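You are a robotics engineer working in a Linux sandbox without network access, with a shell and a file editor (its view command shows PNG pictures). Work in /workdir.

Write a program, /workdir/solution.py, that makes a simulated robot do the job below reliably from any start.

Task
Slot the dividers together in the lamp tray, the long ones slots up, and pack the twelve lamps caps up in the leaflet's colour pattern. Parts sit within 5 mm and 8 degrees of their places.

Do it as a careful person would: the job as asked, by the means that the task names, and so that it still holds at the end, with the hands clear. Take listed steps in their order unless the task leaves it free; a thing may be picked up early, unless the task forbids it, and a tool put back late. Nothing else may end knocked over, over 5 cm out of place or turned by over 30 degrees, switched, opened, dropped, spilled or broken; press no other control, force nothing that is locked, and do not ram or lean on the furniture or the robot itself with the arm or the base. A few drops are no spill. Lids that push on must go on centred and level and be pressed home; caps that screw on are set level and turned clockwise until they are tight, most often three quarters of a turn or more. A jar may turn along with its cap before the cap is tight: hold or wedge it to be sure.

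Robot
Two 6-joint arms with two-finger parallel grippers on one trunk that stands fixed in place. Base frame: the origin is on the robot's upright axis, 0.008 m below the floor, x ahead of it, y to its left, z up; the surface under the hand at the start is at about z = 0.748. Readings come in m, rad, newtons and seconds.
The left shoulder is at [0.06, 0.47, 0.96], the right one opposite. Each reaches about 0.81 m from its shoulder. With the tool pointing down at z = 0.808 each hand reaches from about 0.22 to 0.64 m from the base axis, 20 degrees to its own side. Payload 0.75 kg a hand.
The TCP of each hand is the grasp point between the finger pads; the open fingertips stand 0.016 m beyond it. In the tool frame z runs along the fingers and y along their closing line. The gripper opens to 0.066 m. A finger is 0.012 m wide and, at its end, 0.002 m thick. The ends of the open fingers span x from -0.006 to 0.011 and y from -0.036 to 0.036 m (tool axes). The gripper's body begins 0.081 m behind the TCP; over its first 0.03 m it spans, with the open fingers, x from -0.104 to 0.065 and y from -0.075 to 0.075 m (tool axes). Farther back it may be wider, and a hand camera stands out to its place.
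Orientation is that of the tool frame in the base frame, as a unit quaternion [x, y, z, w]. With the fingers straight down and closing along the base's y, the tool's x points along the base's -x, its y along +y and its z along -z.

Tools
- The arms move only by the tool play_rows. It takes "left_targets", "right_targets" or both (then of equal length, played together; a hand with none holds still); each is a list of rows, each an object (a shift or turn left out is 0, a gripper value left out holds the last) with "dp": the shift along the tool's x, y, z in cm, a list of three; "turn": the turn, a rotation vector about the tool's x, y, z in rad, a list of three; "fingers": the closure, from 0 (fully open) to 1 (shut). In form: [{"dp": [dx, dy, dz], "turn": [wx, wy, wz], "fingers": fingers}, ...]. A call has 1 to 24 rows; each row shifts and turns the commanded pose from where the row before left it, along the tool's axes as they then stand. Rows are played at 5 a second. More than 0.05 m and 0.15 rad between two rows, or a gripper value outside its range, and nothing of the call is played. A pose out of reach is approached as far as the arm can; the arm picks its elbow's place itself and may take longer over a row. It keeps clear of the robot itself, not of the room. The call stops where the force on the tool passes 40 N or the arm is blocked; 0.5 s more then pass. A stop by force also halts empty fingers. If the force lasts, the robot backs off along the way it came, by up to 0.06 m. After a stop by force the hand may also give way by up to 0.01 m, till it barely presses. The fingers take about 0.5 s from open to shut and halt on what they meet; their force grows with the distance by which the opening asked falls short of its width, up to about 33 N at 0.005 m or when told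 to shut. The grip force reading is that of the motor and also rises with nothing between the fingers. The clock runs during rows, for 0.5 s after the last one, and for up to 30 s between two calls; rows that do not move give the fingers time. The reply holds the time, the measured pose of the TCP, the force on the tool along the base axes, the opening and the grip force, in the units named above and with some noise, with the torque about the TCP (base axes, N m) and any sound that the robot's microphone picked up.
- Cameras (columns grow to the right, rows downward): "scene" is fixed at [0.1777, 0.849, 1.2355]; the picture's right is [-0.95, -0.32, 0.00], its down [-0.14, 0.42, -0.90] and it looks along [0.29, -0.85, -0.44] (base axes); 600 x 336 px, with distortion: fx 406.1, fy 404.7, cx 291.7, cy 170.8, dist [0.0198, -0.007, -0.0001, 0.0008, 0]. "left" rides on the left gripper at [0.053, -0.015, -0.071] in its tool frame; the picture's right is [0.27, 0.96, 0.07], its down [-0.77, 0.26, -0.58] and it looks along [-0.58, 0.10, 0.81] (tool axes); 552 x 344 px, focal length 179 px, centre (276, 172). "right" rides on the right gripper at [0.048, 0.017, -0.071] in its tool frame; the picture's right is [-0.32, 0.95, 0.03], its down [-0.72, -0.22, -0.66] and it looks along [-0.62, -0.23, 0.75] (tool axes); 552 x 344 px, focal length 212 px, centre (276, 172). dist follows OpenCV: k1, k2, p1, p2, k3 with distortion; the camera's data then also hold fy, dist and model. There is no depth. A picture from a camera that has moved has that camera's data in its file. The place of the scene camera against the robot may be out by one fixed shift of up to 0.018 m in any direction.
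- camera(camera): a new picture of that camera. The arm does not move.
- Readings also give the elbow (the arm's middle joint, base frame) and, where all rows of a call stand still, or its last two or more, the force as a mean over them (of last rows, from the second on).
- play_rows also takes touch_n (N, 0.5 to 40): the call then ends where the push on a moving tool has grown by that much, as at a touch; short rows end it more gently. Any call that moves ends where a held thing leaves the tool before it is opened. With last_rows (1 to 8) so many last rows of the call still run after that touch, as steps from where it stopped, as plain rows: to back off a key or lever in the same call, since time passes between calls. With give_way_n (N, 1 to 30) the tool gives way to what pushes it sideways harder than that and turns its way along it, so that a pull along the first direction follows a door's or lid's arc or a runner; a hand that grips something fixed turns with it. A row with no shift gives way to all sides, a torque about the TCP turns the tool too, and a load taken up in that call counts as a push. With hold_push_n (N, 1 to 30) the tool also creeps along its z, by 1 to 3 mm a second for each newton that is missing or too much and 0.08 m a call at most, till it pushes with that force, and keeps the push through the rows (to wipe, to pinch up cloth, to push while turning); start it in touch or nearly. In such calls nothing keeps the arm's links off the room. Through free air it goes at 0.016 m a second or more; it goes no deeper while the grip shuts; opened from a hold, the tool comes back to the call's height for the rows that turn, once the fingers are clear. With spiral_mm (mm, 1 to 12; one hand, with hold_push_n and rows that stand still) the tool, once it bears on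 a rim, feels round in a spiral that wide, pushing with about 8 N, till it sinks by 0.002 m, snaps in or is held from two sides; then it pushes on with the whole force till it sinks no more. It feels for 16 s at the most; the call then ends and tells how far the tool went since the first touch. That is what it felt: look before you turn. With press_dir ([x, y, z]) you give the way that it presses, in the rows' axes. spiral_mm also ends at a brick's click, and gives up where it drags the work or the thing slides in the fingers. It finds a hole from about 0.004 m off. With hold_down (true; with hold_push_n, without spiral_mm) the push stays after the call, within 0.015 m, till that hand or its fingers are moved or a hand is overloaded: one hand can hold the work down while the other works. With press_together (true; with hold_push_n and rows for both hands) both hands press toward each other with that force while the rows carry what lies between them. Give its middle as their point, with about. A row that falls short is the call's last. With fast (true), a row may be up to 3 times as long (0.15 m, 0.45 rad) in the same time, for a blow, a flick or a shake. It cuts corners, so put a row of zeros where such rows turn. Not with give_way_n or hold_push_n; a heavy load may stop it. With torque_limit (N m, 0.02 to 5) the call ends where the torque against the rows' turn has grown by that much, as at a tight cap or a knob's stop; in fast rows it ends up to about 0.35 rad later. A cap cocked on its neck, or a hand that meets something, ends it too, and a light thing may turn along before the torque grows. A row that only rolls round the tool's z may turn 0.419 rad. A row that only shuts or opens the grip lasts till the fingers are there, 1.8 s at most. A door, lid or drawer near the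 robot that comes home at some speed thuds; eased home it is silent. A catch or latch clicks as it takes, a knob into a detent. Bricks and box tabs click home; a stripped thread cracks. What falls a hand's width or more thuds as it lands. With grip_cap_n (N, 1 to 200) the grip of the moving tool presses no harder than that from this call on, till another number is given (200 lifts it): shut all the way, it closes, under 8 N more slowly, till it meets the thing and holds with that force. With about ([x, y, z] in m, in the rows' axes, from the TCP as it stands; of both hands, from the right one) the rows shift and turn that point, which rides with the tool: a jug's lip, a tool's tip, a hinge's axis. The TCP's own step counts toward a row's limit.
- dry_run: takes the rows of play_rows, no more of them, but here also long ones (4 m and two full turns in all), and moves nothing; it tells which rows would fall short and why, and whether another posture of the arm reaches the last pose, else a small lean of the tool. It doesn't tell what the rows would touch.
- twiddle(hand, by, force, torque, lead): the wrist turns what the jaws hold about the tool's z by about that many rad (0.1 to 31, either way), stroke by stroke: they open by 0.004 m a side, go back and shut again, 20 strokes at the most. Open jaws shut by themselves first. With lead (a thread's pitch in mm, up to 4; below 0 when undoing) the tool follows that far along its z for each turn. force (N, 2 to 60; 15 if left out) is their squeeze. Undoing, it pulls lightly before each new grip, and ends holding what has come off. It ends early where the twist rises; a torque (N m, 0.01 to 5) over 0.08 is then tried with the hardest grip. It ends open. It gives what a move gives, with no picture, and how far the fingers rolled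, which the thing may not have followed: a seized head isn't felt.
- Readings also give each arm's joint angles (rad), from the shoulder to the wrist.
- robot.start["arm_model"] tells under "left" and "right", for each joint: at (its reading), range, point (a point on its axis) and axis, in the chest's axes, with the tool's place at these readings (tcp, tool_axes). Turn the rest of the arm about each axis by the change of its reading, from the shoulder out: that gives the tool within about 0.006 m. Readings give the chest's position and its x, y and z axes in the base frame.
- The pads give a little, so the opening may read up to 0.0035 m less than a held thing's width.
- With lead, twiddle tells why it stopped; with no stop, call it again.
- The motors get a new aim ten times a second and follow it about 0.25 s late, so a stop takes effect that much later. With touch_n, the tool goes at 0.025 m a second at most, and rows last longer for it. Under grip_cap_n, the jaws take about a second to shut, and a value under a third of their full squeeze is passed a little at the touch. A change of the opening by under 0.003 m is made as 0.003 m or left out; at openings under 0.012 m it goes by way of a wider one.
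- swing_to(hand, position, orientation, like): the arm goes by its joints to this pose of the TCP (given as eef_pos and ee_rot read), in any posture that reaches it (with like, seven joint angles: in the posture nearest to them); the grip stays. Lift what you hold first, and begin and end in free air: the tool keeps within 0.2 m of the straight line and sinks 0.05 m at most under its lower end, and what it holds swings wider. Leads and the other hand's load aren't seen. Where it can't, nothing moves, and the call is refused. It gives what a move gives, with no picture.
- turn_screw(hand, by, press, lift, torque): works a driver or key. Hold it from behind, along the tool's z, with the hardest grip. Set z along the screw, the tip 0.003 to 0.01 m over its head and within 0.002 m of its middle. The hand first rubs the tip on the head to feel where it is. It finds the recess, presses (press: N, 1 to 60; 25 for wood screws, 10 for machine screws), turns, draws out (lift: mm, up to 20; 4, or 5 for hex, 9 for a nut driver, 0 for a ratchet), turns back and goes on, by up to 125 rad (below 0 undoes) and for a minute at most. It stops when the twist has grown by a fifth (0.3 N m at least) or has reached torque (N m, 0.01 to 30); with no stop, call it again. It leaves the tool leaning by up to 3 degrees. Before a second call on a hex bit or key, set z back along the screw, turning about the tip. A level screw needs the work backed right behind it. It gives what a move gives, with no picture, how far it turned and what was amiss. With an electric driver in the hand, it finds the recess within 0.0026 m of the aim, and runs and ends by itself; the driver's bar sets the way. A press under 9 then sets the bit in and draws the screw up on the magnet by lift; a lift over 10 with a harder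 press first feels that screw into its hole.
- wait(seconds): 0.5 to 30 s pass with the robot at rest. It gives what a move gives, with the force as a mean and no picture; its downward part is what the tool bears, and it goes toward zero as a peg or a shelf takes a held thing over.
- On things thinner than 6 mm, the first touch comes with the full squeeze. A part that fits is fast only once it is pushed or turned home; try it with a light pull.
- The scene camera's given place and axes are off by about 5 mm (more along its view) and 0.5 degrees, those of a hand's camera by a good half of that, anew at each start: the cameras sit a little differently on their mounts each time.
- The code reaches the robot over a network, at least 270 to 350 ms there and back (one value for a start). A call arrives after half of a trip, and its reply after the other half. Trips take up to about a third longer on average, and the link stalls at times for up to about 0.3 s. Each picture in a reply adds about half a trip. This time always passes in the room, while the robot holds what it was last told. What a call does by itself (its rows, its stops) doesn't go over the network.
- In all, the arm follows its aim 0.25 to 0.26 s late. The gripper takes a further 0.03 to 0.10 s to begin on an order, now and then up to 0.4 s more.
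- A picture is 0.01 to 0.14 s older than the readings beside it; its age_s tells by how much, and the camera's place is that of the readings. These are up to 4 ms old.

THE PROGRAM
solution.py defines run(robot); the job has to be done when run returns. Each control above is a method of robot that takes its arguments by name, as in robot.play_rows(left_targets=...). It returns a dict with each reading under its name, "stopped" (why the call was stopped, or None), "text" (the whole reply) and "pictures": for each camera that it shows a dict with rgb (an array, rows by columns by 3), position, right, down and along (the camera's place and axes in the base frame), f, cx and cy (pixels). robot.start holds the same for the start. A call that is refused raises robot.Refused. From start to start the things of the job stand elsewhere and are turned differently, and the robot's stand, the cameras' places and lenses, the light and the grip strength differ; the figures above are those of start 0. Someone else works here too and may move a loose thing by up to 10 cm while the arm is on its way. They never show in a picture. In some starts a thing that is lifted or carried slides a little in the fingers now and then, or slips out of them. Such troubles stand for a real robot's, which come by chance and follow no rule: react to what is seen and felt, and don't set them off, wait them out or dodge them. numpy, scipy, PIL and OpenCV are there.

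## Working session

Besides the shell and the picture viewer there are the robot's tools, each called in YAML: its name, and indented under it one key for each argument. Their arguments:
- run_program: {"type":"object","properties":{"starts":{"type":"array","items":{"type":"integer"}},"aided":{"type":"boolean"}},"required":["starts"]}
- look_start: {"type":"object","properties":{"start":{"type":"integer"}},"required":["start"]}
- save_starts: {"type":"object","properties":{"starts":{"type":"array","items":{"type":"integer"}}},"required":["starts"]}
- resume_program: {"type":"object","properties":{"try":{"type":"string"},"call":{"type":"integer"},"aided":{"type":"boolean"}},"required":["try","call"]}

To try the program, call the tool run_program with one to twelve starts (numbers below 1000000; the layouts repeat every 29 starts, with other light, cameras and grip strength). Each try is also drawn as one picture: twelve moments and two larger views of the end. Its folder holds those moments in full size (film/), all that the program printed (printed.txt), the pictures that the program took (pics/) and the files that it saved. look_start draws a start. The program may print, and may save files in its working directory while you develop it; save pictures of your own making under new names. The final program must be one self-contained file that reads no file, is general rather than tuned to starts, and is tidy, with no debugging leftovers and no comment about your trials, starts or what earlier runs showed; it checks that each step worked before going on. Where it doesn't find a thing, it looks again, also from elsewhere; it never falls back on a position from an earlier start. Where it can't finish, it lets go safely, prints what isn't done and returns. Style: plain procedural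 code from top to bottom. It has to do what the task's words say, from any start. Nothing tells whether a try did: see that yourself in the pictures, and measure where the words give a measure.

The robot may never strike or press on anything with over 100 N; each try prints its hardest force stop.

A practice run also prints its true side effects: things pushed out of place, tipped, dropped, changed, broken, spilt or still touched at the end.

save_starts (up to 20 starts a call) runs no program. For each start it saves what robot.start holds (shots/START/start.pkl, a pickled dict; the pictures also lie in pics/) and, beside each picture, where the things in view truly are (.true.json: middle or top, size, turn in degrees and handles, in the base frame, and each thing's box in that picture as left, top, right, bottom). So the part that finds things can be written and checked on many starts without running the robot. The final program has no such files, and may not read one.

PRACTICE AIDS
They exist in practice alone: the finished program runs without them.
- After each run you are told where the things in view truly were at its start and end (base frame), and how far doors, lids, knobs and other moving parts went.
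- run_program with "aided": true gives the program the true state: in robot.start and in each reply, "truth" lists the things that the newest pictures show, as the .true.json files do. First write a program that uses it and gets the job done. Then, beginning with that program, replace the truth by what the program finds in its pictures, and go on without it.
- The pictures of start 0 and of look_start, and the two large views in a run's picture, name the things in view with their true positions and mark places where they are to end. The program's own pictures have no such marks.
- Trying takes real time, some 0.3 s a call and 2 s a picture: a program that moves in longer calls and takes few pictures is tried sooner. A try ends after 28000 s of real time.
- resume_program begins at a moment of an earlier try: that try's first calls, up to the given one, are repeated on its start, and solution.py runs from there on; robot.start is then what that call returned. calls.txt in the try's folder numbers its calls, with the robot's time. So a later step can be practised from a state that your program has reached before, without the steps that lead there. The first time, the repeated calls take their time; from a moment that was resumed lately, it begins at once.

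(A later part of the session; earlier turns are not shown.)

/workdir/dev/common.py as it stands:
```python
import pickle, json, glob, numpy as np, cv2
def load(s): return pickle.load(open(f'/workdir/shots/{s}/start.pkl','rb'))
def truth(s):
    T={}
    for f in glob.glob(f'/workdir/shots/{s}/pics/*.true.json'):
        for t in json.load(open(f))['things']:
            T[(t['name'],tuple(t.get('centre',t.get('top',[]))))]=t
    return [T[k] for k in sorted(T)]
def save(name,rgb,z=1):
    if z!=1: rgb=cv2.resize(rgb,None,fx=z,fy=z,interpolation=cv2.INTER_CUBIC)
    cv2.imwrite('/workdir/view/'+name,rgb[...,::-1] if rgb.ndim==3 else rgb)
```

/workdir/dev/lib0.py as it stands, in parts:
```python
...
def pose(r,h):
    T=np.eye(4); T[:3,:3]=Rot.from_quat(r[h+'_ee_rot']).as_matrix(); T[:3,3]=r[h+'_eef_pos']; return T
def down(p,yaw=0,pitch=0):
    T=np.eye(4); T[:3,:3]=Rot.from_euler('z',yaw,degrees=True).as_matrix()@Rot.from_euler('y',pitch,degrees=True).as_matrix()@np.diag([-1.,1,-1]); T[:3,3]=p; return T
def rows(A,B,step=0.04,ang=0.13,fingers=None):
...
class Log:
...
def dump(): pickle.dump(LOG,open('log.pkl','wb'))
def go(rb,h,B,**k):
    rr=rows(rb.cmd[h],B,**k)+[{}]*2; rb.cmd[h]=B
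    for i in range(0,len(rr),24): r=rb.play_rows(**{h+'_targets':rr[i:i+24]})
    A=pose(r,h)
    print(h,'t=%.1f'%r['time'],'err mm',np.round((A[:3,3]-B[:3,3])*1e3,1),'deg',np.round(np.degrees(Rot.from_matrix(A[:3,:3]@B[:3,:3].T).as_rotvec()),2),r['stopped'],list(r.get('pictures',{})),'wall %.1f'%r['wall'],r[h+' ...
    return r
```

run_program:
  starts: [0]
  aided: true

```text
start 0: the program ran to its end; ended at 47 s after 31 calls; force stops 0; side effects: none; picture: runs/005_start0/film.png
truly, at the start (base frame, m): lamp tray middle [0.475, 0.081, 0.772], turned -92.0 degrees; long divider middle [0.314, 0.318, 0.78], turned -82.0 degrees; long divider middle [0.354, 0.324, 0.78], turned -82.0 degrees; short divider middle [0.325, -0.256, 0.78], turned 92.0 degrees; short divider middle [0.365, -0.254, 0.78], turned 92.0 degrees; short divider middle [0.405, -0.253, 0.78], turned 92.0 degrees; red lamp middle [0.422, 0.329, 0.798], turned -31.0 degrees; yellow lamp middle [0.523, 0.323, 0.798], turned -179.0 degrees; blue lamp middle [0.637, 0.072, 0.798], turned 124.0 degrees; red lamp middle [0.53, -0.407, 0.798], turned 63.0 degrees; yellow lamp middle [0.352, 0.034, 0.798], turned -160.0 degrees; blue lamp middle [0.61, 0.004, 0.798], turned 115.0 degrees; red lamp middle [0.594, 0.286, 0.798], turned 84.0 degrees; yellow lamp middle [0.553, -0.243, 0.798], turned 14.0 degrees; blue lamp middle [0.421, -0.136, 0.798], turned 76.0 degrees; red lamp middle [0.599, -0.068, 0.798], turned 136.0 degrees
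truly, at the end (base frame, m): lamp tray middle [0.475, 0.081, 0.772], turned -92.0 degrees; long divider middle [0.314, 0.318, 0.78], turned -82.0 degrees; long divider middle [0.354, 0.324, 0.78], turned -82.0 degrees; short divider middle [0.325, -0.256, 0.78], turned 92.0 degrees; short divider middle [0.365, -0.254, 0.78], turned 92.0 degrees; short divider middle [0.405, -0.253, 0.78], turned 92.0 degrees; red lamp middle [0.422, 0.329, 0.798], turned -31.0 degrees; yellow lamp middle [0.523, 0.323, 0.798], turned -179.0 degrees; blue lamp middle [0.637, 0.072, 0.798], turned 124.0 degrees; red lamp middle [0.53, -0.407, 0.798], turned 63.0 degrees; yellow lamp middle [0.352, 0.034, 0.798], turned -160.0 degrees; blue lamp middle [0.61, 0.004, 0.798], turned 115.0 degrees; red lamp middle [0.594, 0.286, 0.798], turned 84.0 degrees; yellow lamp middle [0.553, -0.243, 0.798], turned 14.0 degrees; blue lamp middle [0.421, -0.136, 0.798], turned 76.0 degrees; red lamp middle [0.599, -0.068, 0.798], turned 136.0 degrees
/workdir/runs/005_start0 ['.link', 'solution.py', 'printed.txt', 'pics']
16
right t=2.5 err mm [ 2.5  1.6 -0.7] deg [-0.34  0.8   0.23] None [] wall 1.3 [11.0, 9.2, 2.1]
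taken 0.5576744079589844
right t=4.9 err mm [2.9 2.6 8.3] deg [ 0.92 -0.69  0.11] None [] wall 0.9 [2.0, 0.1, 7.0]
right t=7.1 err mm [3.  2.4 7.3] deg [ 0.92 -0.69  0.  ] None [] wall 0.8 [1.4, 0.7, 6.7]
right t=9.7 err mm [ 0.  -2.4 -6.7] deg [-0.23  0.8   0.11] None [] wall 0.9 [1.1, 1.9, -8.6]
right t=12.6 err mm [-57.8 -38.6  10.8] deg [0.45 2.32 0.15] None [] wall 1.2 [-2.1, -1.5, 2.7]
right t=14.2 err mm [ -57.1 -138.2  -25.5] deg [0.68 1.85 0.17] None [] wall 0.5 [-7.3, -5.6, 0.7]
right t=18.4 err mm [ -55.  -136.8  -19.6] deg [0.92 1.72 0.  ] None [] wall 1.6 [12.2, 4.5, -0.2]
left t=20.9 err mm [-2.5  1.6  2.6] deg [ 0.    0.   -0.11] None [] wall 1.1 [-19.6, 19.6, -6.5]
left t=23.1 err mm [-0.3 -0.6  7.6] deg [-0.34 -0.34  0.  ] None [] wall 0.7 [2.6, -2.7, 5.2]
left t=27.5 err mm [-1.6 -1.8  1.7] deg [-0.08 -0.08 -0.  ] None [] wall 1.6 [-10.5, 8.6, -0.1]
left t=29.3 err mm [0.7 5.7 4.9] deg [-0.08 -0.08 -0.08] None [] wall 0.6 [-9.6, 11.1, 1.0]
left t=30.9 err mm [ 0.3 54.5  4.9] deg [-0.16 -0.16 -0.  ] None [] wall 0.5 [-4.1, 6.7, 2.0]
left t=34.3 err mm [ -2.5  51.8 -11.2] deg [ 0.81  1.13 -0.  ] None [] wall 1.1 [20.3, -17.1, 0.0]
left t=38.1 err mm [ 0.9 49.1 -0.7] deg [-0.46  0.23 -0.34] None [] wall 1.6 [11.1, -6.9, -2.4]
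left t=40.5 err mm [ 3.1 51.1  9. ] deg [-0.92 -0.92  0.  ] None [] wall 0.8 [2.1, 0.4, 6.6]
left t=42.9 err mm [-3.7 54.7 -2.6] deg [-0.23  0.92  0.  ] None [] wall 0.8 [0.3, -1.2, -9.7]
left t=45.9 err mm [-19.6  63.6   2.7] deg [-0.59  0.6   0.18] None [] wall 1.3 [-9.8, 4.9, -0.9]
```

```bash
cd /workdir/dev; cat >> common.py <<'E'
def log(run):
    f=glob.glob(f'/workdir/runs/{run:03d}_*/log.pkl') if isinstance(run,int) else glob.glob(f'/workdir/runs/{run}/log.pkl')
    return pickle.load(open(f[0],'rb'))
def pics(L):
    out=[];last=None
    for n,k,r in L:
        if 'left_eef_pos' in r: last=r
        for c,p in r.get('pictures',{}).items():
            p=dict(p); p['cam']=c; p['read']=last; out.append(p)
    return out
def montage(name,ims,cols=3,z=1):
    H=max(i.shape[0] for i in ims);W=max(i.shape[1] for i in ims)
    ims=[np.pad(i,((0,H-i.shape[0]),(0,W-i.shape[1]),(0,0))) for i in ims]
    while len(ims)%cols: ims.append(np.zeros_like(ims[0]))
    save(name,np.vstack([np.hstack(ims[i:i+cols]) for i in range(0,len(ims),cols)]),z)
E
python3 -c "
from common import *
L=log(5);P=pics(L)[3:]
for n,k,r in L:
    t=r['text'].split('\n')
    print(n,[x for x in t if not x.startswith(('left_','right_','chest'))], list(k), [x for x in r if not x.startswith(('left_','right_','chest'))])
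montage('a.png',[p['rgb'] for p in P[:6]],2,1.6)
montage('b.png',[p['rgb'] for p in P[6:10]],2,1.8)
montage('c.png',[p['rgb'] for p in P[10:]],2,1.8)
"
```

```text
start ['time: 0.0'] [] ['stopped', 'text', 'time', 'truth', 'pictures', 'arm_model']
play_rows ['time: 2.5', "right joints allow a turn about the tool's z of: [2.443, -3.665]"] ['right_targets'] ['stopped', 'text', 'time', "right joints allow a turn about the tool's z of", 'truth', 'pictures', 'wall']
camera ['taken'] ['camera'] ['stopped', 'text', 'taken', 'truth', 'pictures', 'wall']
play_rows ['time: 4.9', "right joints allow a turn about the tool's z of: [2.269, -3.665]"] ['right_targets'] ['stopped', 'text', 'time', "right joints allow a turn about the tool's z of", 'truth', 'pictures', 'wall']
camera ['taken'] ['camera'] ['stopped', 'text', 'taken', 'truth', 'pictures', 'wall']
play_rows ['time: 7.1', "right joints allow a turn about the tool's z of: [2.269, -3.84]"] ['right_targets'] ['stopped', 'text', 'time', "right joints allow a turn about the tool's z of", 'truth', 'pictures', 'wall']
camera ['taken'] ['camera'] ['stopped', 'text', 'taken', 'truth', 'pictures', 'wall']
play_rows ['time: 9.7', "right joints allow a turn about the tool's z of: [2.443, -3.665]"] ['right_targets'] ['stopped', 'text', 'time', "right joints allow a turn about the tool's z of", 'truth', 'pictures', 'wall']
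play_rows ['time: 12.6', 'right hand out of reach, approached as far as the arm can: row 9 (row 9: the arm is stretched; short by 0.031 m and 0.017 rad)', "right joints allow a turn about the tool's z of: [2.443, -3.491]"] ['right_targets'] ['stopped', 'text', 'time', 'right hand out of reach, approached as far as the arm can', "right joints allow a turn about the tool's z of", 'truth', 'pictures', 'wall']
camera ['taken'] ['camera'] ['stopped', 'text', 'taken', 'truth', 'pictures', 'wall']
play_rows ['time: 14.2', 'right hand out of reach, approached as far as the arm can: row 1 (row 1: the arm is stretched; short by 0.035 m and 0.0 rad)', "right joints allow a turn about the tool's z of: [2.443, -3.491]"] ['right_targets'] ['stopped', 'text', 'time', 'right hand out of reach, approached as far as the arm can', "right joints allow a turn about the tool's z of", 'truth', 'pictures', 'wall']
camera ['taken'] ['camera'] ['stopped', 'text', 'taken', 'truth', 'pictures', 'wall']
play_rows ['time: 18.4', "right joints allow a turn about the tool's z of: [2.793, -3.142]"] ['right_targets'] ['stopped', 'text', 'time', "right joints allow a turn about the tool's z of", 'truth', 'pictures', 'wall']
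play_rows ['time: 20.9', "left joints allow a turn about the tool's z of: [3.84, -2.269]"] ['left_targets'] ['stopped', 'text', 'time', "left joints allow a turn about the tool's z of", 'truth', 'pictures', 'wall']
camera ['taken'] ['camera'] ['stopped', 'text', 'taken', 'truth', 'pictures', 'wall']
play_rows ['time: 23.1', "left joints allow a turn about the tool's z of: [3.84, -2.269]"] ['left_targets'] ['stopped', 'text', 'time', "left joints allow a turn about the tool's z of", 'truth', 'pictures', 'wall']
camera ['taken'] ['camera'] ['stopped', 'text', 'taken', 'truth', 'pictures', 'wall']
play_rows ['time: 27.5', "left joints allow a turn about the tool's z of: [2.094, -3.84]"] ['left_targets'] ['stopped', 'text', 'time', "left joints allow a turn about the tool's z of", 'truth', 'pictures', 'wall']
camera ['taken'] ['camera'] ['stopped', 'text', 'taken', 'truth', 'pictures', 'wall']
play_rows ['time: 29.3', 'left hand out of reach, approached as far as the arm can: row 2 (row 2: joint 2 at its end (1 is at the shoulder); short by 0.006 m and 0.0 rad)', "left joints allow a turn about the tool's z of: [2.269, -3.665]"] ['left_targets'] ['stopped', 'text', 'time', 'left hand out of reach, approached as far as the arm can', "left joints allow a turn about the tool's z of", 'truth', 'pictures', 'wall']
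camera ['taken'] ['camera'] ['stopped', 'text', 'taken', 'truth', 'pictures', 'wall']
play_rows ['time: 30.9', 'left hand out of reach, approached as far as the arm can: row 1 (row 1: joint 2 at its end (1 is at the shoulder); short by 0.024 m and 0.0 rad)', "left joints allow a turn about the tool's z of: [2.269, -3.665]"] ['left_targets'] ['stopped', 'text', 'time', 'left hand out of reach, approached as far as the arm can', "left joints allow a turn about the tool's z of", 'truth', 'pictures', 'wall']
camera ['taken'] ['camera'] ['stopped', 'text', 'taken', 'truth', 'pictures', 'wall']
camera ['taken'] ['camera'] ['stopped', 'text', 'taken', 'truth', 'pictures', 'wall']
play_rows ['time: 34.3', "left joints allow a turn about the tool's z of: [2.094, -3.84]"] ['left_targets'] ['stopped', 'text', 'time', "left joints allow a turn about the tool's z of", 'truth', 'pictures', 'wall']
play_rows ['time: 38.1', "left joints allow a turn about the tool's z of: [3.316, -2.618]"] ['left_targets'] ['stopped', 'text', 'time', "left joints allow a turn about the tool's z of", 'truth', 'pictures', 'wall']
camera ['taken'] ['camera'] ['stopped', 'text', 'taken', 'truth', 'pictures', 'wall']
play_rows ['time: 40.5', "left joints allow a turn about the tool's z of: [3.491, -2.618]"] ['left_targets'] ['stopped', 'text', 'time', "left joints allow a turn about the tool's z of", 'truth', 'pictures', 'wall']
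camera ['taken'] ['camera'] ['stopped', 'text', 'taken', 'truth', 'pictures', 'wall']
play_rows ['time: 42.9', "left joints allow a turn about the tool's z of: [3.316, -2.618]"] ['left_targets'] ['stopped', 'text', 'time', "left joints allow a turn about the tool's z of", 'truth', 'pictures', 'wall']
play_rows ['time: 45.9', 'left hand out of reach, approached as far as the arm can: row 10 (row 10: the arm is stretched; short by 0.019 m and 0.0 rad)', "left joints allow a turn about the tool's z of: [3.491, -2.618]"] ['left_targets'] ['stopped', 'text', 'time', 'left hand out of reach, approached as far as the arm can', "left joints allow a turn about the tool's z of", 'truth', 'pictures', 'wall']
camera ['taken'] ['camera'] ['stopped', 'text', 'taken', 'truth', 'pictures', 'wall']
```

View /workdir/view/a.png

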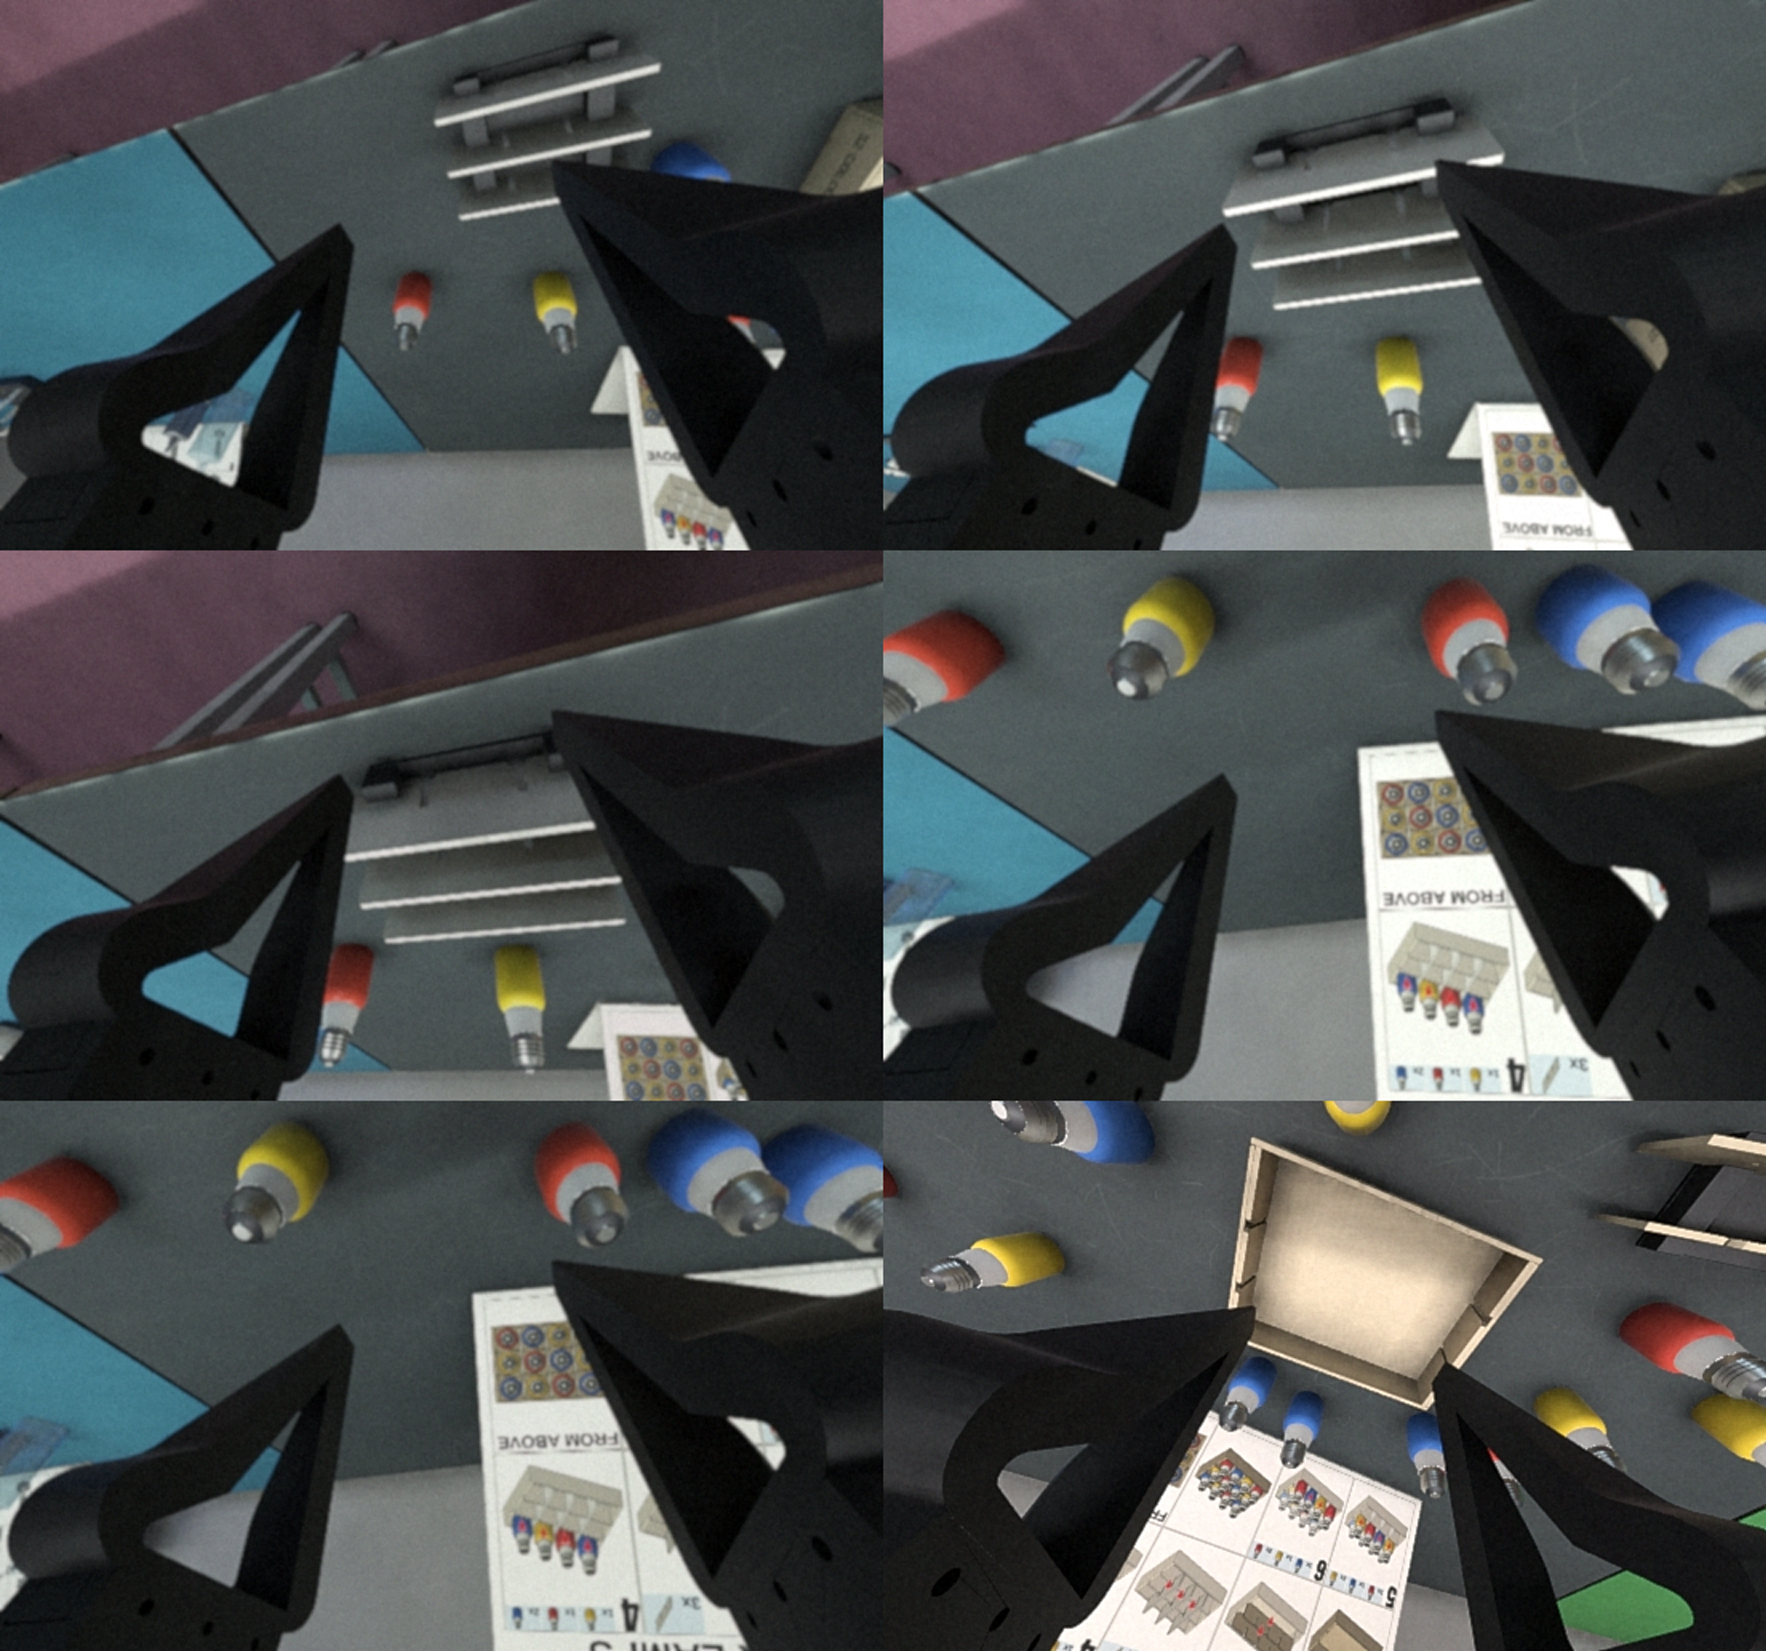

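View /workdir/view/b.png

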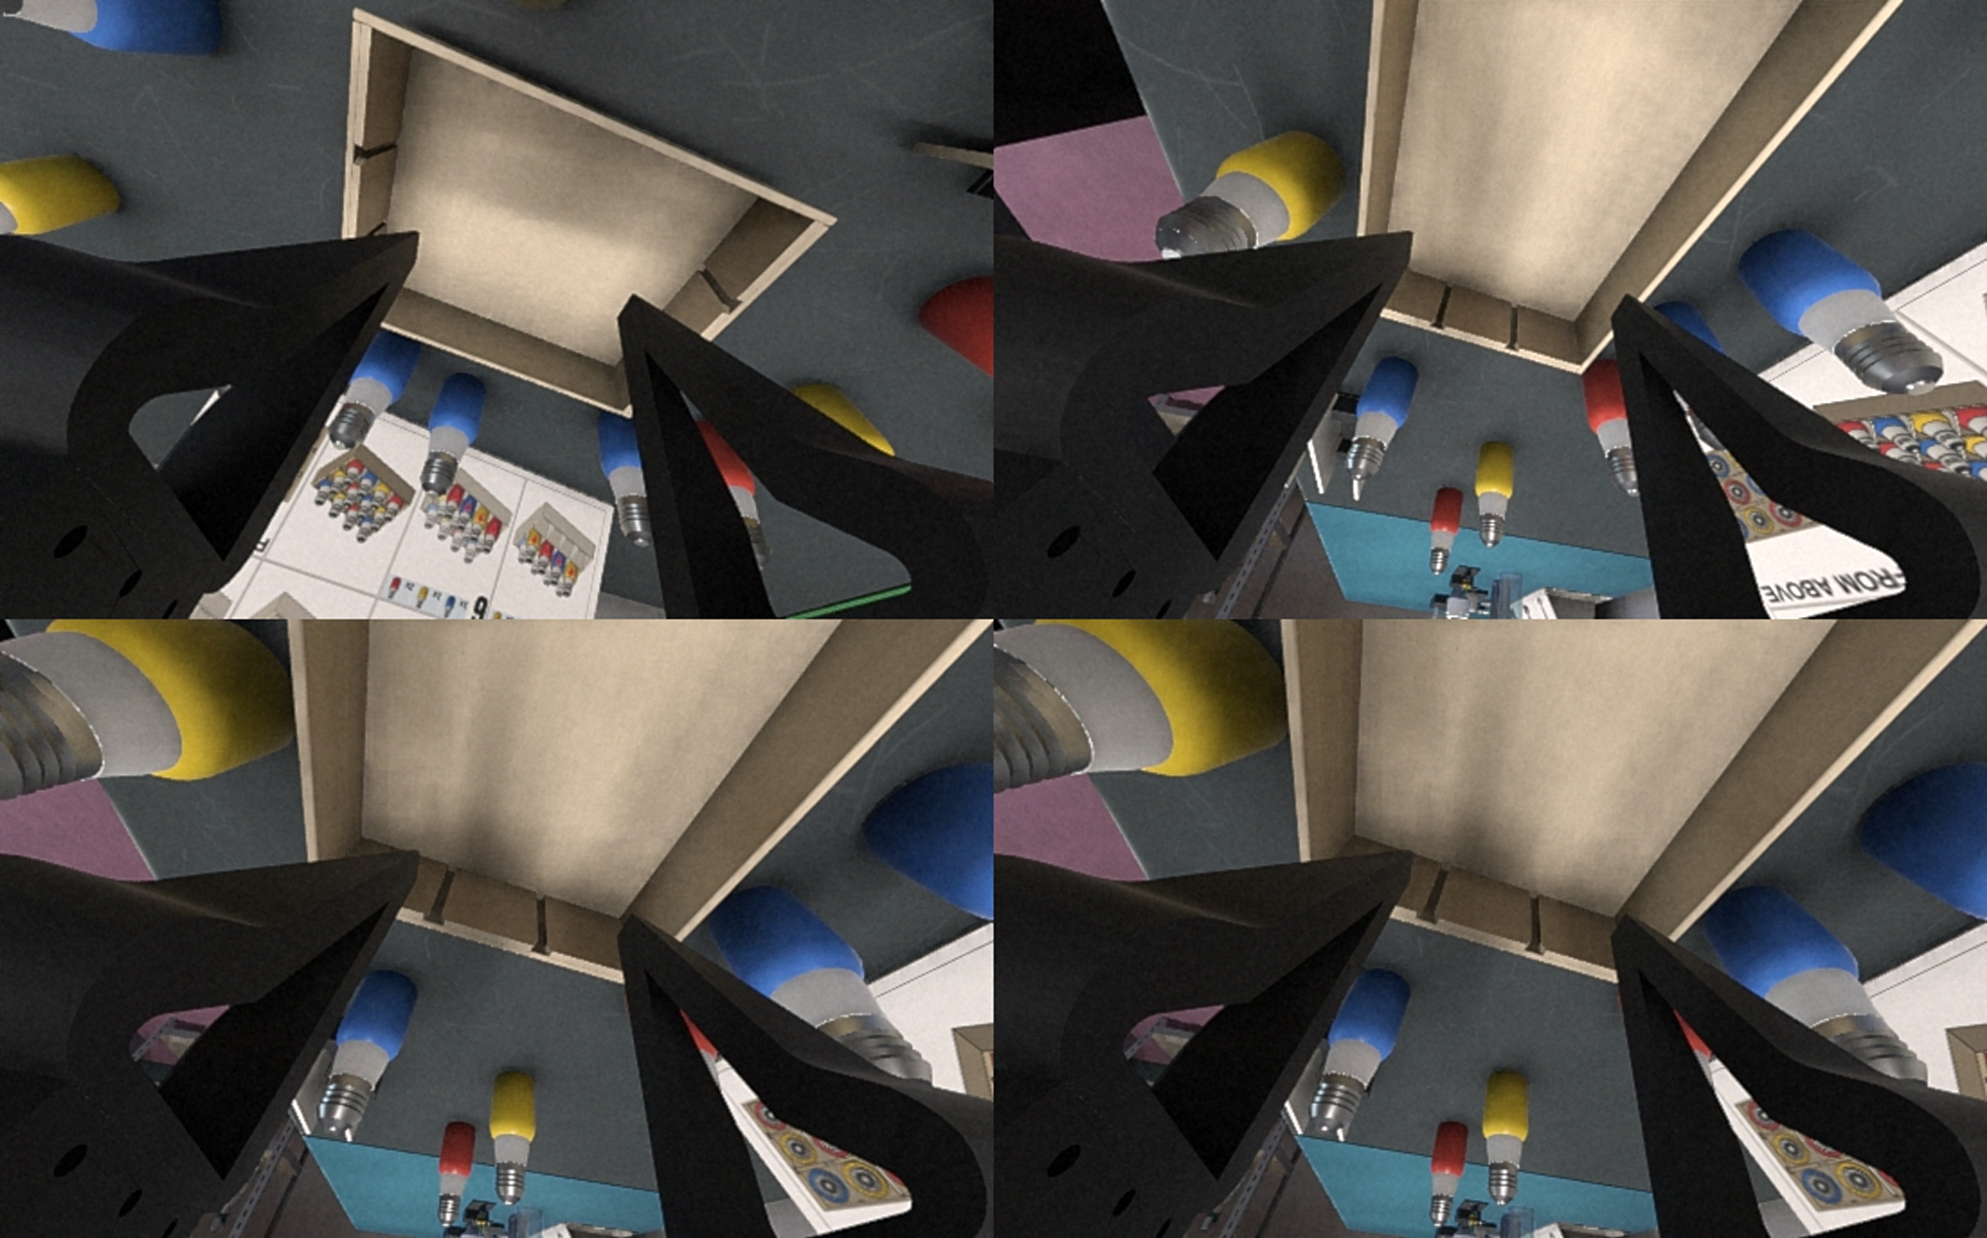

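View /workdir/view/c.png

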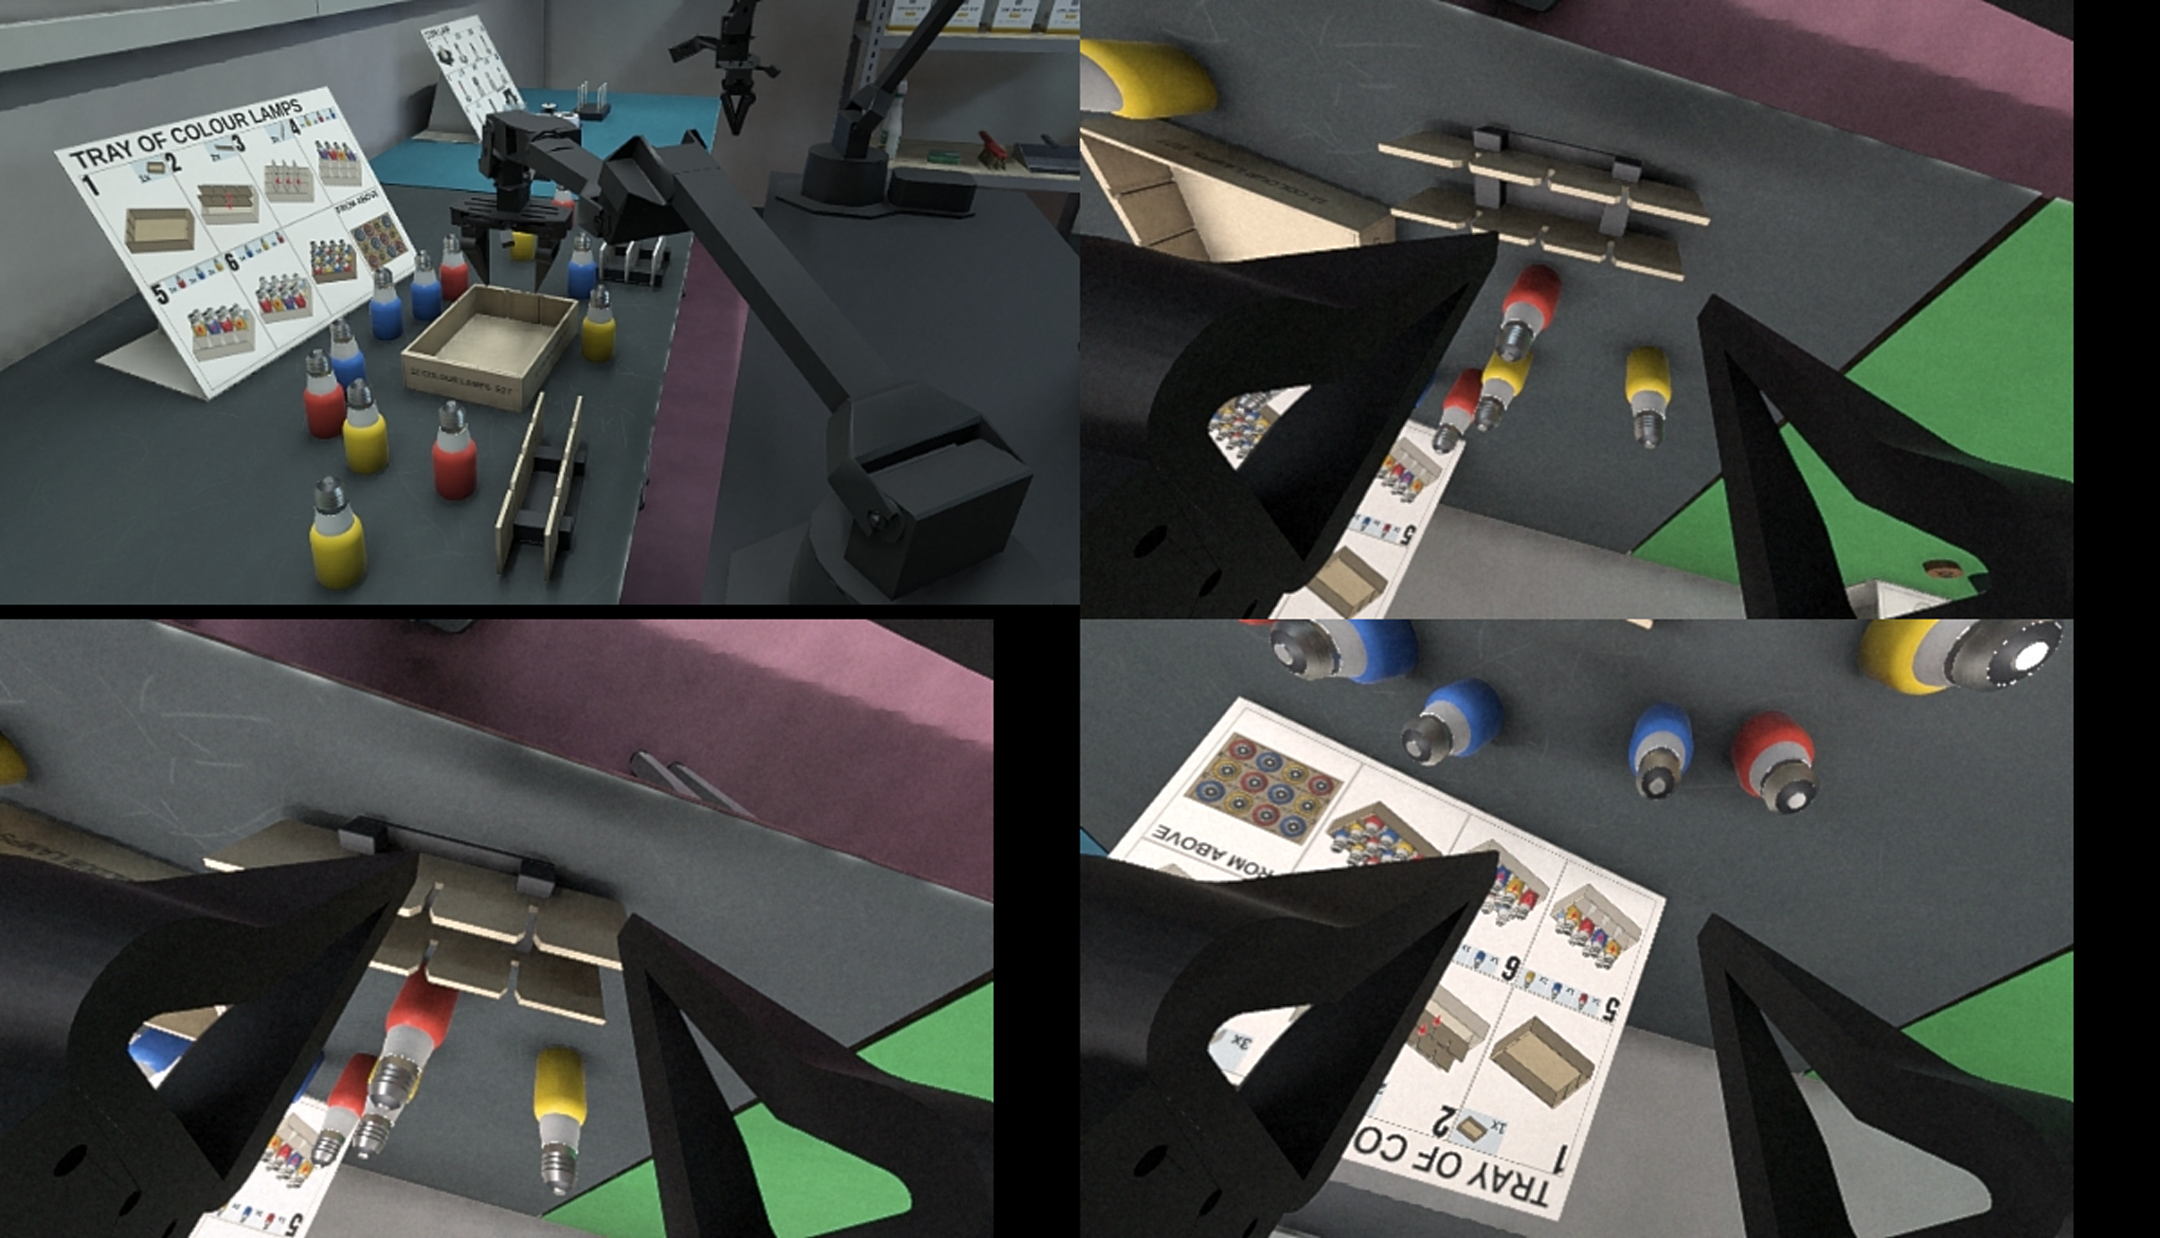

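```bash
cd /workdir/dev; python3 -c "
from common import *
L=log(5);P=pics(L)[3:]
def c(i,x,y,w=130,h=90,g=1): 
    a=P[i]['rgb'][y:y+h,x:x+w].astype(float)/255
    return (np.clip(a*g,0,1)**0.8*255).astype(np.uint8)
montage('a.png',[c(8,215,125,g=1.3),c(6,170,50),c(12,100,90,g=1.5),c(12,220,135,g=1.5),c(2,205,100,g=2),c(6,350,105)],2,6)
"; python3 -c "
import sys; sys.path.insert(0,'/workdir/dev')
from common import *
A=[]
for s in range(29):
    T=truth(s); g=lambda n:[t for t in T if n in t['name']]
    tr=g('tray')[0]; ld=g('long')[0]; sd=g('short')[1]; la=g('blue')[0]
    A.append(tr['size']+[ld['size'][0],ld['size'][2],sd['size'][0],sd['size'][2],la['size'][0],la['size'][2],np.linalg.norm(np.subtract(g('long')[0]['centre'],g('long')[1]['centre'])),np.linalg.norm(np.subtract(g('short')[2]['centre'],g('short')[1]['centre'])),ld['foot_top_z'][0]-tr['foot_top_z'][0]])
A=np.array(A); s=(A[:,[0,1,3,5]].sum(1)); s=s/s.mean()
print(np.sort(s).round(3)); print(((A/s[:,None]).mean(0)*1e3).round(2)); print(((A/s[:,None]).std(0)*1e3).round(2))
m=(A/s[:,None]).mean(0); print((m/m[7]*44).round(2),(m/m[7]*45).round(2))
"
```

```text
[0.932 0.944 0.946 0.947 0.948 0.952 0.952 0.952 0.958 0.963 0.963 0.963
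 0.977 0.981 0.984 0.996 1.013 1.016 1.02  1.03  1.03  1.039 1.044 1.049
 1.063 1.08  1.08  1.088 1.089]
[219.27 159.66  49.69 209.87  55.56 150.34  55.56  43.66 104.04  41.67
  41.49   4.85]
[0.24 0.24 0.27 0.25 0.33 0.26 0.33 0.31 0.29 0.5  0.42 0.44]
[221.   160.91  50.08 211.51  55.99 151.52  55.99  44.   104.86  42.
  41.81   4.89] [226.02 164.57  51.22 216.32  57.27 154.97  57.27  45.   107.24  42.95
  42.76   5.  ]
```

View /workdir/view/a.png

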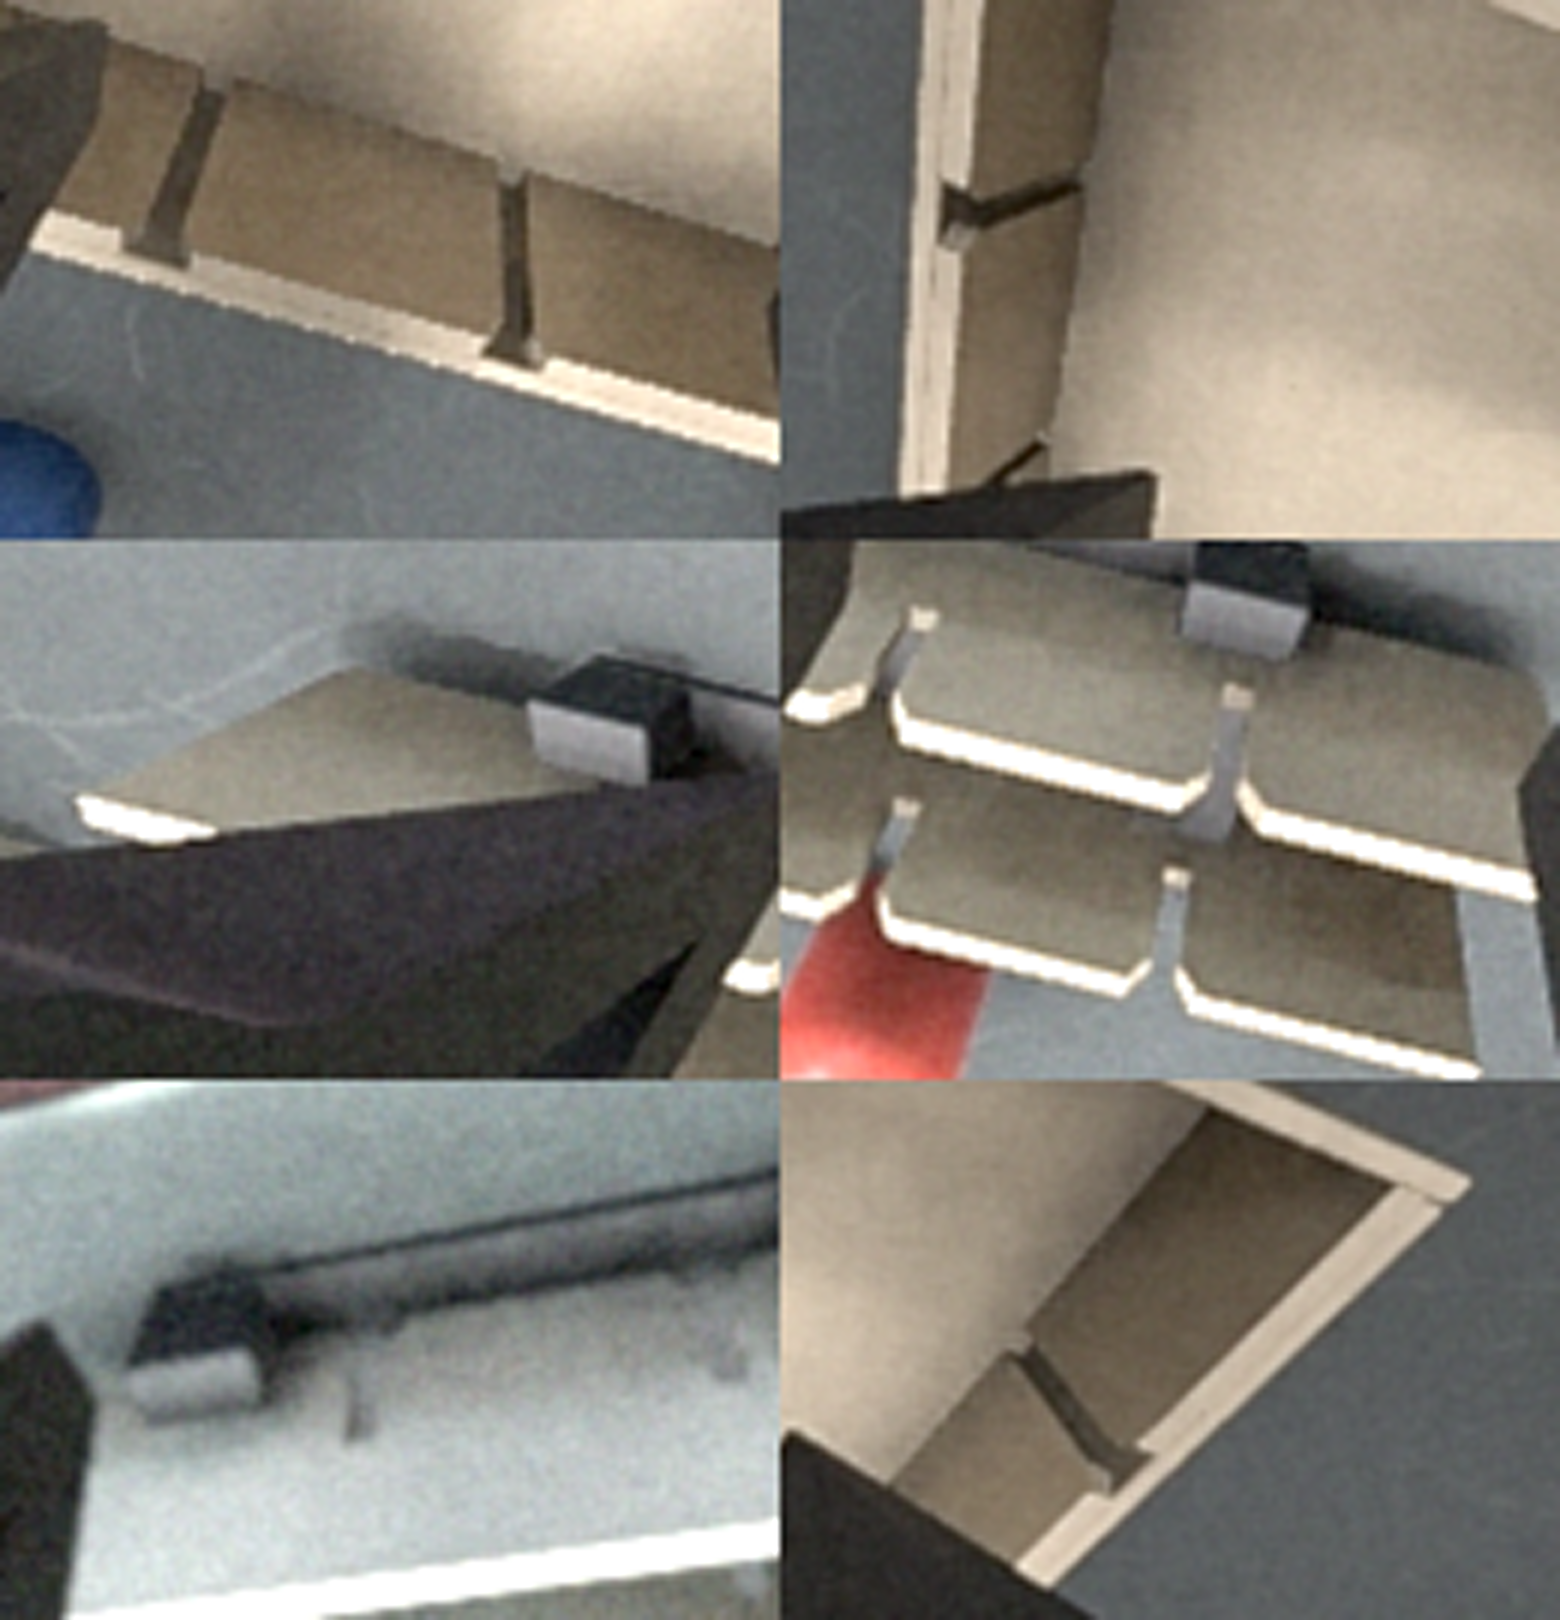

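```bash
cd /workdir; cat >> dev/lib0.py <<'E'
SH={'left':np.array([0.06,0.47,0.96]),'right':np.array([0.06,-0.47,0.96])}
SG={'left':np.array([-1,1,1,-1,1,-1.]),'right':np.ones(6)}
def rz(a): c,s=np.cos(a),np.sin(a); return np.array([[c,-s,0],[s,c,0],[0,0,1]])
def ry(a): c,s=np.cos(a),np.sin(a); return np.array([[c,0,s],[0,1,0],[-s,0,c]])
def fk(h,q):
    R=rz(q[0])@ry(q[1]); p=SH[h]+R@[0.05955,0,0.3]
    R=R@ry(q[2]); p=p+R@[0,0,0.3]
    R=R@rz(q[3])@ry(q[4])@rz(q[5]); p=p+R@[0,0,0.1998]
    T=np.eye(4);T[:3,:3]=R;T[:3,3]=p; return T
def ik(h,T):
    w=T[:3,3]-0.1998*T[:3,2]-SH[h]; a=np.arctan2(w[1],w[0]); r=np.hypot(w[0],w[1]); d=np.hypot(r,w[2])
    u=np.hypot(0.05955,0.3); o=np.arctan2(0.05955,0.3)
    c=(d*d-u*u-0.09)/(2*u*0.3)
    if c>1: return None
    e=np.arccos(c); q2=np.arctan2(r,w[2])-np.arctan2(0.3*np.sin(e),u+0.3*np.cos(e))-o; q3=e+o
    M=(rz(a)@ry(q2+q3)).T@T[:3,:3]
    return np.array([a,q2,q3,np.arctan2(M[1,2],M[0,2]),np.arccos(M[2,2]),np.arctan2(M[2,1],-M[2,0])])
def joints(r,h): return np.delete(r[h+'_joint angles'],2)*SG[h]
def lean(h,p,yaw,tilt):
    T=down(p,yaw); d=np.array(p)-SH[h]; ax=np.array([d[1],-d[0],0]); ax/=np.linalg.norm(ax)
    T[:3,:3]=Rot.from_rotvec(ax*np.radians(tilt)).as_matrix()@T[:3,:3]; return T
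def goq(rb,h,q,extra=0,**k):
    B=fk(h,q); rr=rows(rb.cmd[h],B,**k)+[{}]*extra; rb.cmd[h]=B
    for i in range(0,len(rr),24): r=rb.play_rows(**{h+'_targets':rr[i:i+24]})
    r['qc']=(h,q.copy()); return r
E
cd dev; python3 -c "
from common import *; from lib0 import *
for n,k,r in log(5):
    if n=='camera': continue
    print(*[ (np.round((fk(h,joints(r,h))-pose(r,h))[:3,3]*1e3,1), np.round((ik(h,pose(r,h))-joints(r,h))*1e3,1)) for h in SH])
" | head -8; cd ..; cat dev/lib0.py > solution.py; cat >> solution.py <<'E'
def run(robot):
    rb=Log(robot); np.set_printoptions(suppress=True,linewidth=200)
    try:
        go(rb,'right',down([0.3,-0.4,1.0]))
        h='left'; q=ik(h,down([0.42,0.1,0.95]))
        def rep(tag,r): print(tag,'%.1f'%r['time'],'q-qc',np.round((ik(h,pose(r,h))-q)*1e3,1),'q-q0',np.round((joints(r,h)-q0)*1e3,0),r[h+'_contact_force'],r['stopped'] or '')
        q0=q.copy()
        rep('go',goq(rb,h,q))
        for w in (0.5,0.5,1,2,5): rep('wait',rb.wait(seconds=w))
        for d in [0.004]*8+[-0.004]*10:
            q=q+d*np.array([1,1,-1,1,1,1]); rep(d,goq(rb,h,q))
        for w in (1,5): rep('wait',rb.wait(seconds=w))
        for d in [0.05,-0.05,0.05,-0.05]:
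            q=q+d*np.array([1,1,1,1,1,1])*0.6; rep(d,goq(rb,h,q,step=0.005))
            rep('wait',rb.wait(seconds=1))
        rng=np.random.default_rng(0)
        for h in ('left','right'):
            n=0
            while n<45:
                yaw=rng.uniform(-110,60)*(1 if h=='left' else -1); tilt=rng.uniform(-10,40)
                p=np.array([0.475,0.081,0])+[rng.uniform(-.15,.1),rng.uniform(-.18,.15),rng.uniform(0.9,1.03)]
                T=lean(h,p,yaw,tilt); q=ik(h,T)
                if q is None or q[1]>1.12 or q[2]<0.45 or abs(q[5])>2.9 or q[4]>2.1: continue
                c=T[:3,:3].T@(np.array([0.475,0.081,0.79])-p)-[0.05,0,-0.07]
                if not(-0.62<c[0]/c[2]<-0.2 and abs(c[1]/c[2])<0.4): continue
                r=goq(rb,h,q,extra=3,fingers=1.0); 
                if 'reach' in r['text']: print(r['text']); rb.cmd[h]=pose(r,h)
                rb.camera(camera=h); n+=1
            go(rb,h,down([0.3,0.4*np.sign(SH[h][1]),1.0]))
    finally:
        dump()
E
```

```text
(array([ 0.1, -0.2,  0. ]), array([ 0.6, -0.6,  1. , -0.9, -0.5,  0.5])) (array([-0.1,  0.4,  0. ]), array([-0.2, -1.9,  3.1, -1.2, -1.9,  1.8]))
(array([ 0.2, -0.3,  0. ]), array([ 0.6, -1.1,  1.6, -0.9, -0.6,  0.5])) (array([-0.4, -0.1, -0.2]), array([ 0.7,  0.9, -1.6, -1.7,  0.2,  1.8]))
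(array([ 0.2, -0.3,  0. ]), array([ 0.6, -1.1,  1.6, -0.9, -0.6,  0.5])) (array([-0.5, -0.1, -0.3]), array([-0.5,  0.6, -1.9, -0.3,  1.3,  1.8]))
(array([ 0.2, -0.3,  0. ]), array([ 0.6, -1.1,  1.6, -0.9, -0.6,  0.5])) (array([ 0.1,  0.2, -0.2]), array([ 0.1, -0.8,  0.1, -0.7,  1.4,  2. ]))
(array([ 0.2, -0.3,  0. ]), array([ 0.6, -1.1,  1.6, -0.9, -0.6,  0.5])) (array([-0.1,  0.3, -0.1]), array([ 0.4, -0.8,  0.4, -2.1, -0.2,  0.9]))
(array([ 0.1, -0.3,  0. ]), array([ 0.1,  0.1, -0. ,  0.4,  1.3,  0.1])) (array([-0.1,  0. ,  0.2]), array([ -0.6, -13.1,  26.9,   1.6, -14.6,   3.2]))
(array([ 0.1, -0.3,  0. ]), array([ 0.1,  0.1, -0. ,  0.4,  1.3,  0.1])) (array([-0.2,  0. , -0.1]), array([ -0.3,   5.1, -10.5,   0.1,   4.6,   0.6]))
(array([ 0.1, -0.3,  0. ]), array([ 0.1,  0.1, -0. ,  0.4,  1.3,  0.1])) (array([-0.1, -0.2, -0.1]), array([ 0.8,  0.2, -0.5,  0.3,  0.1,  1.6]))
```

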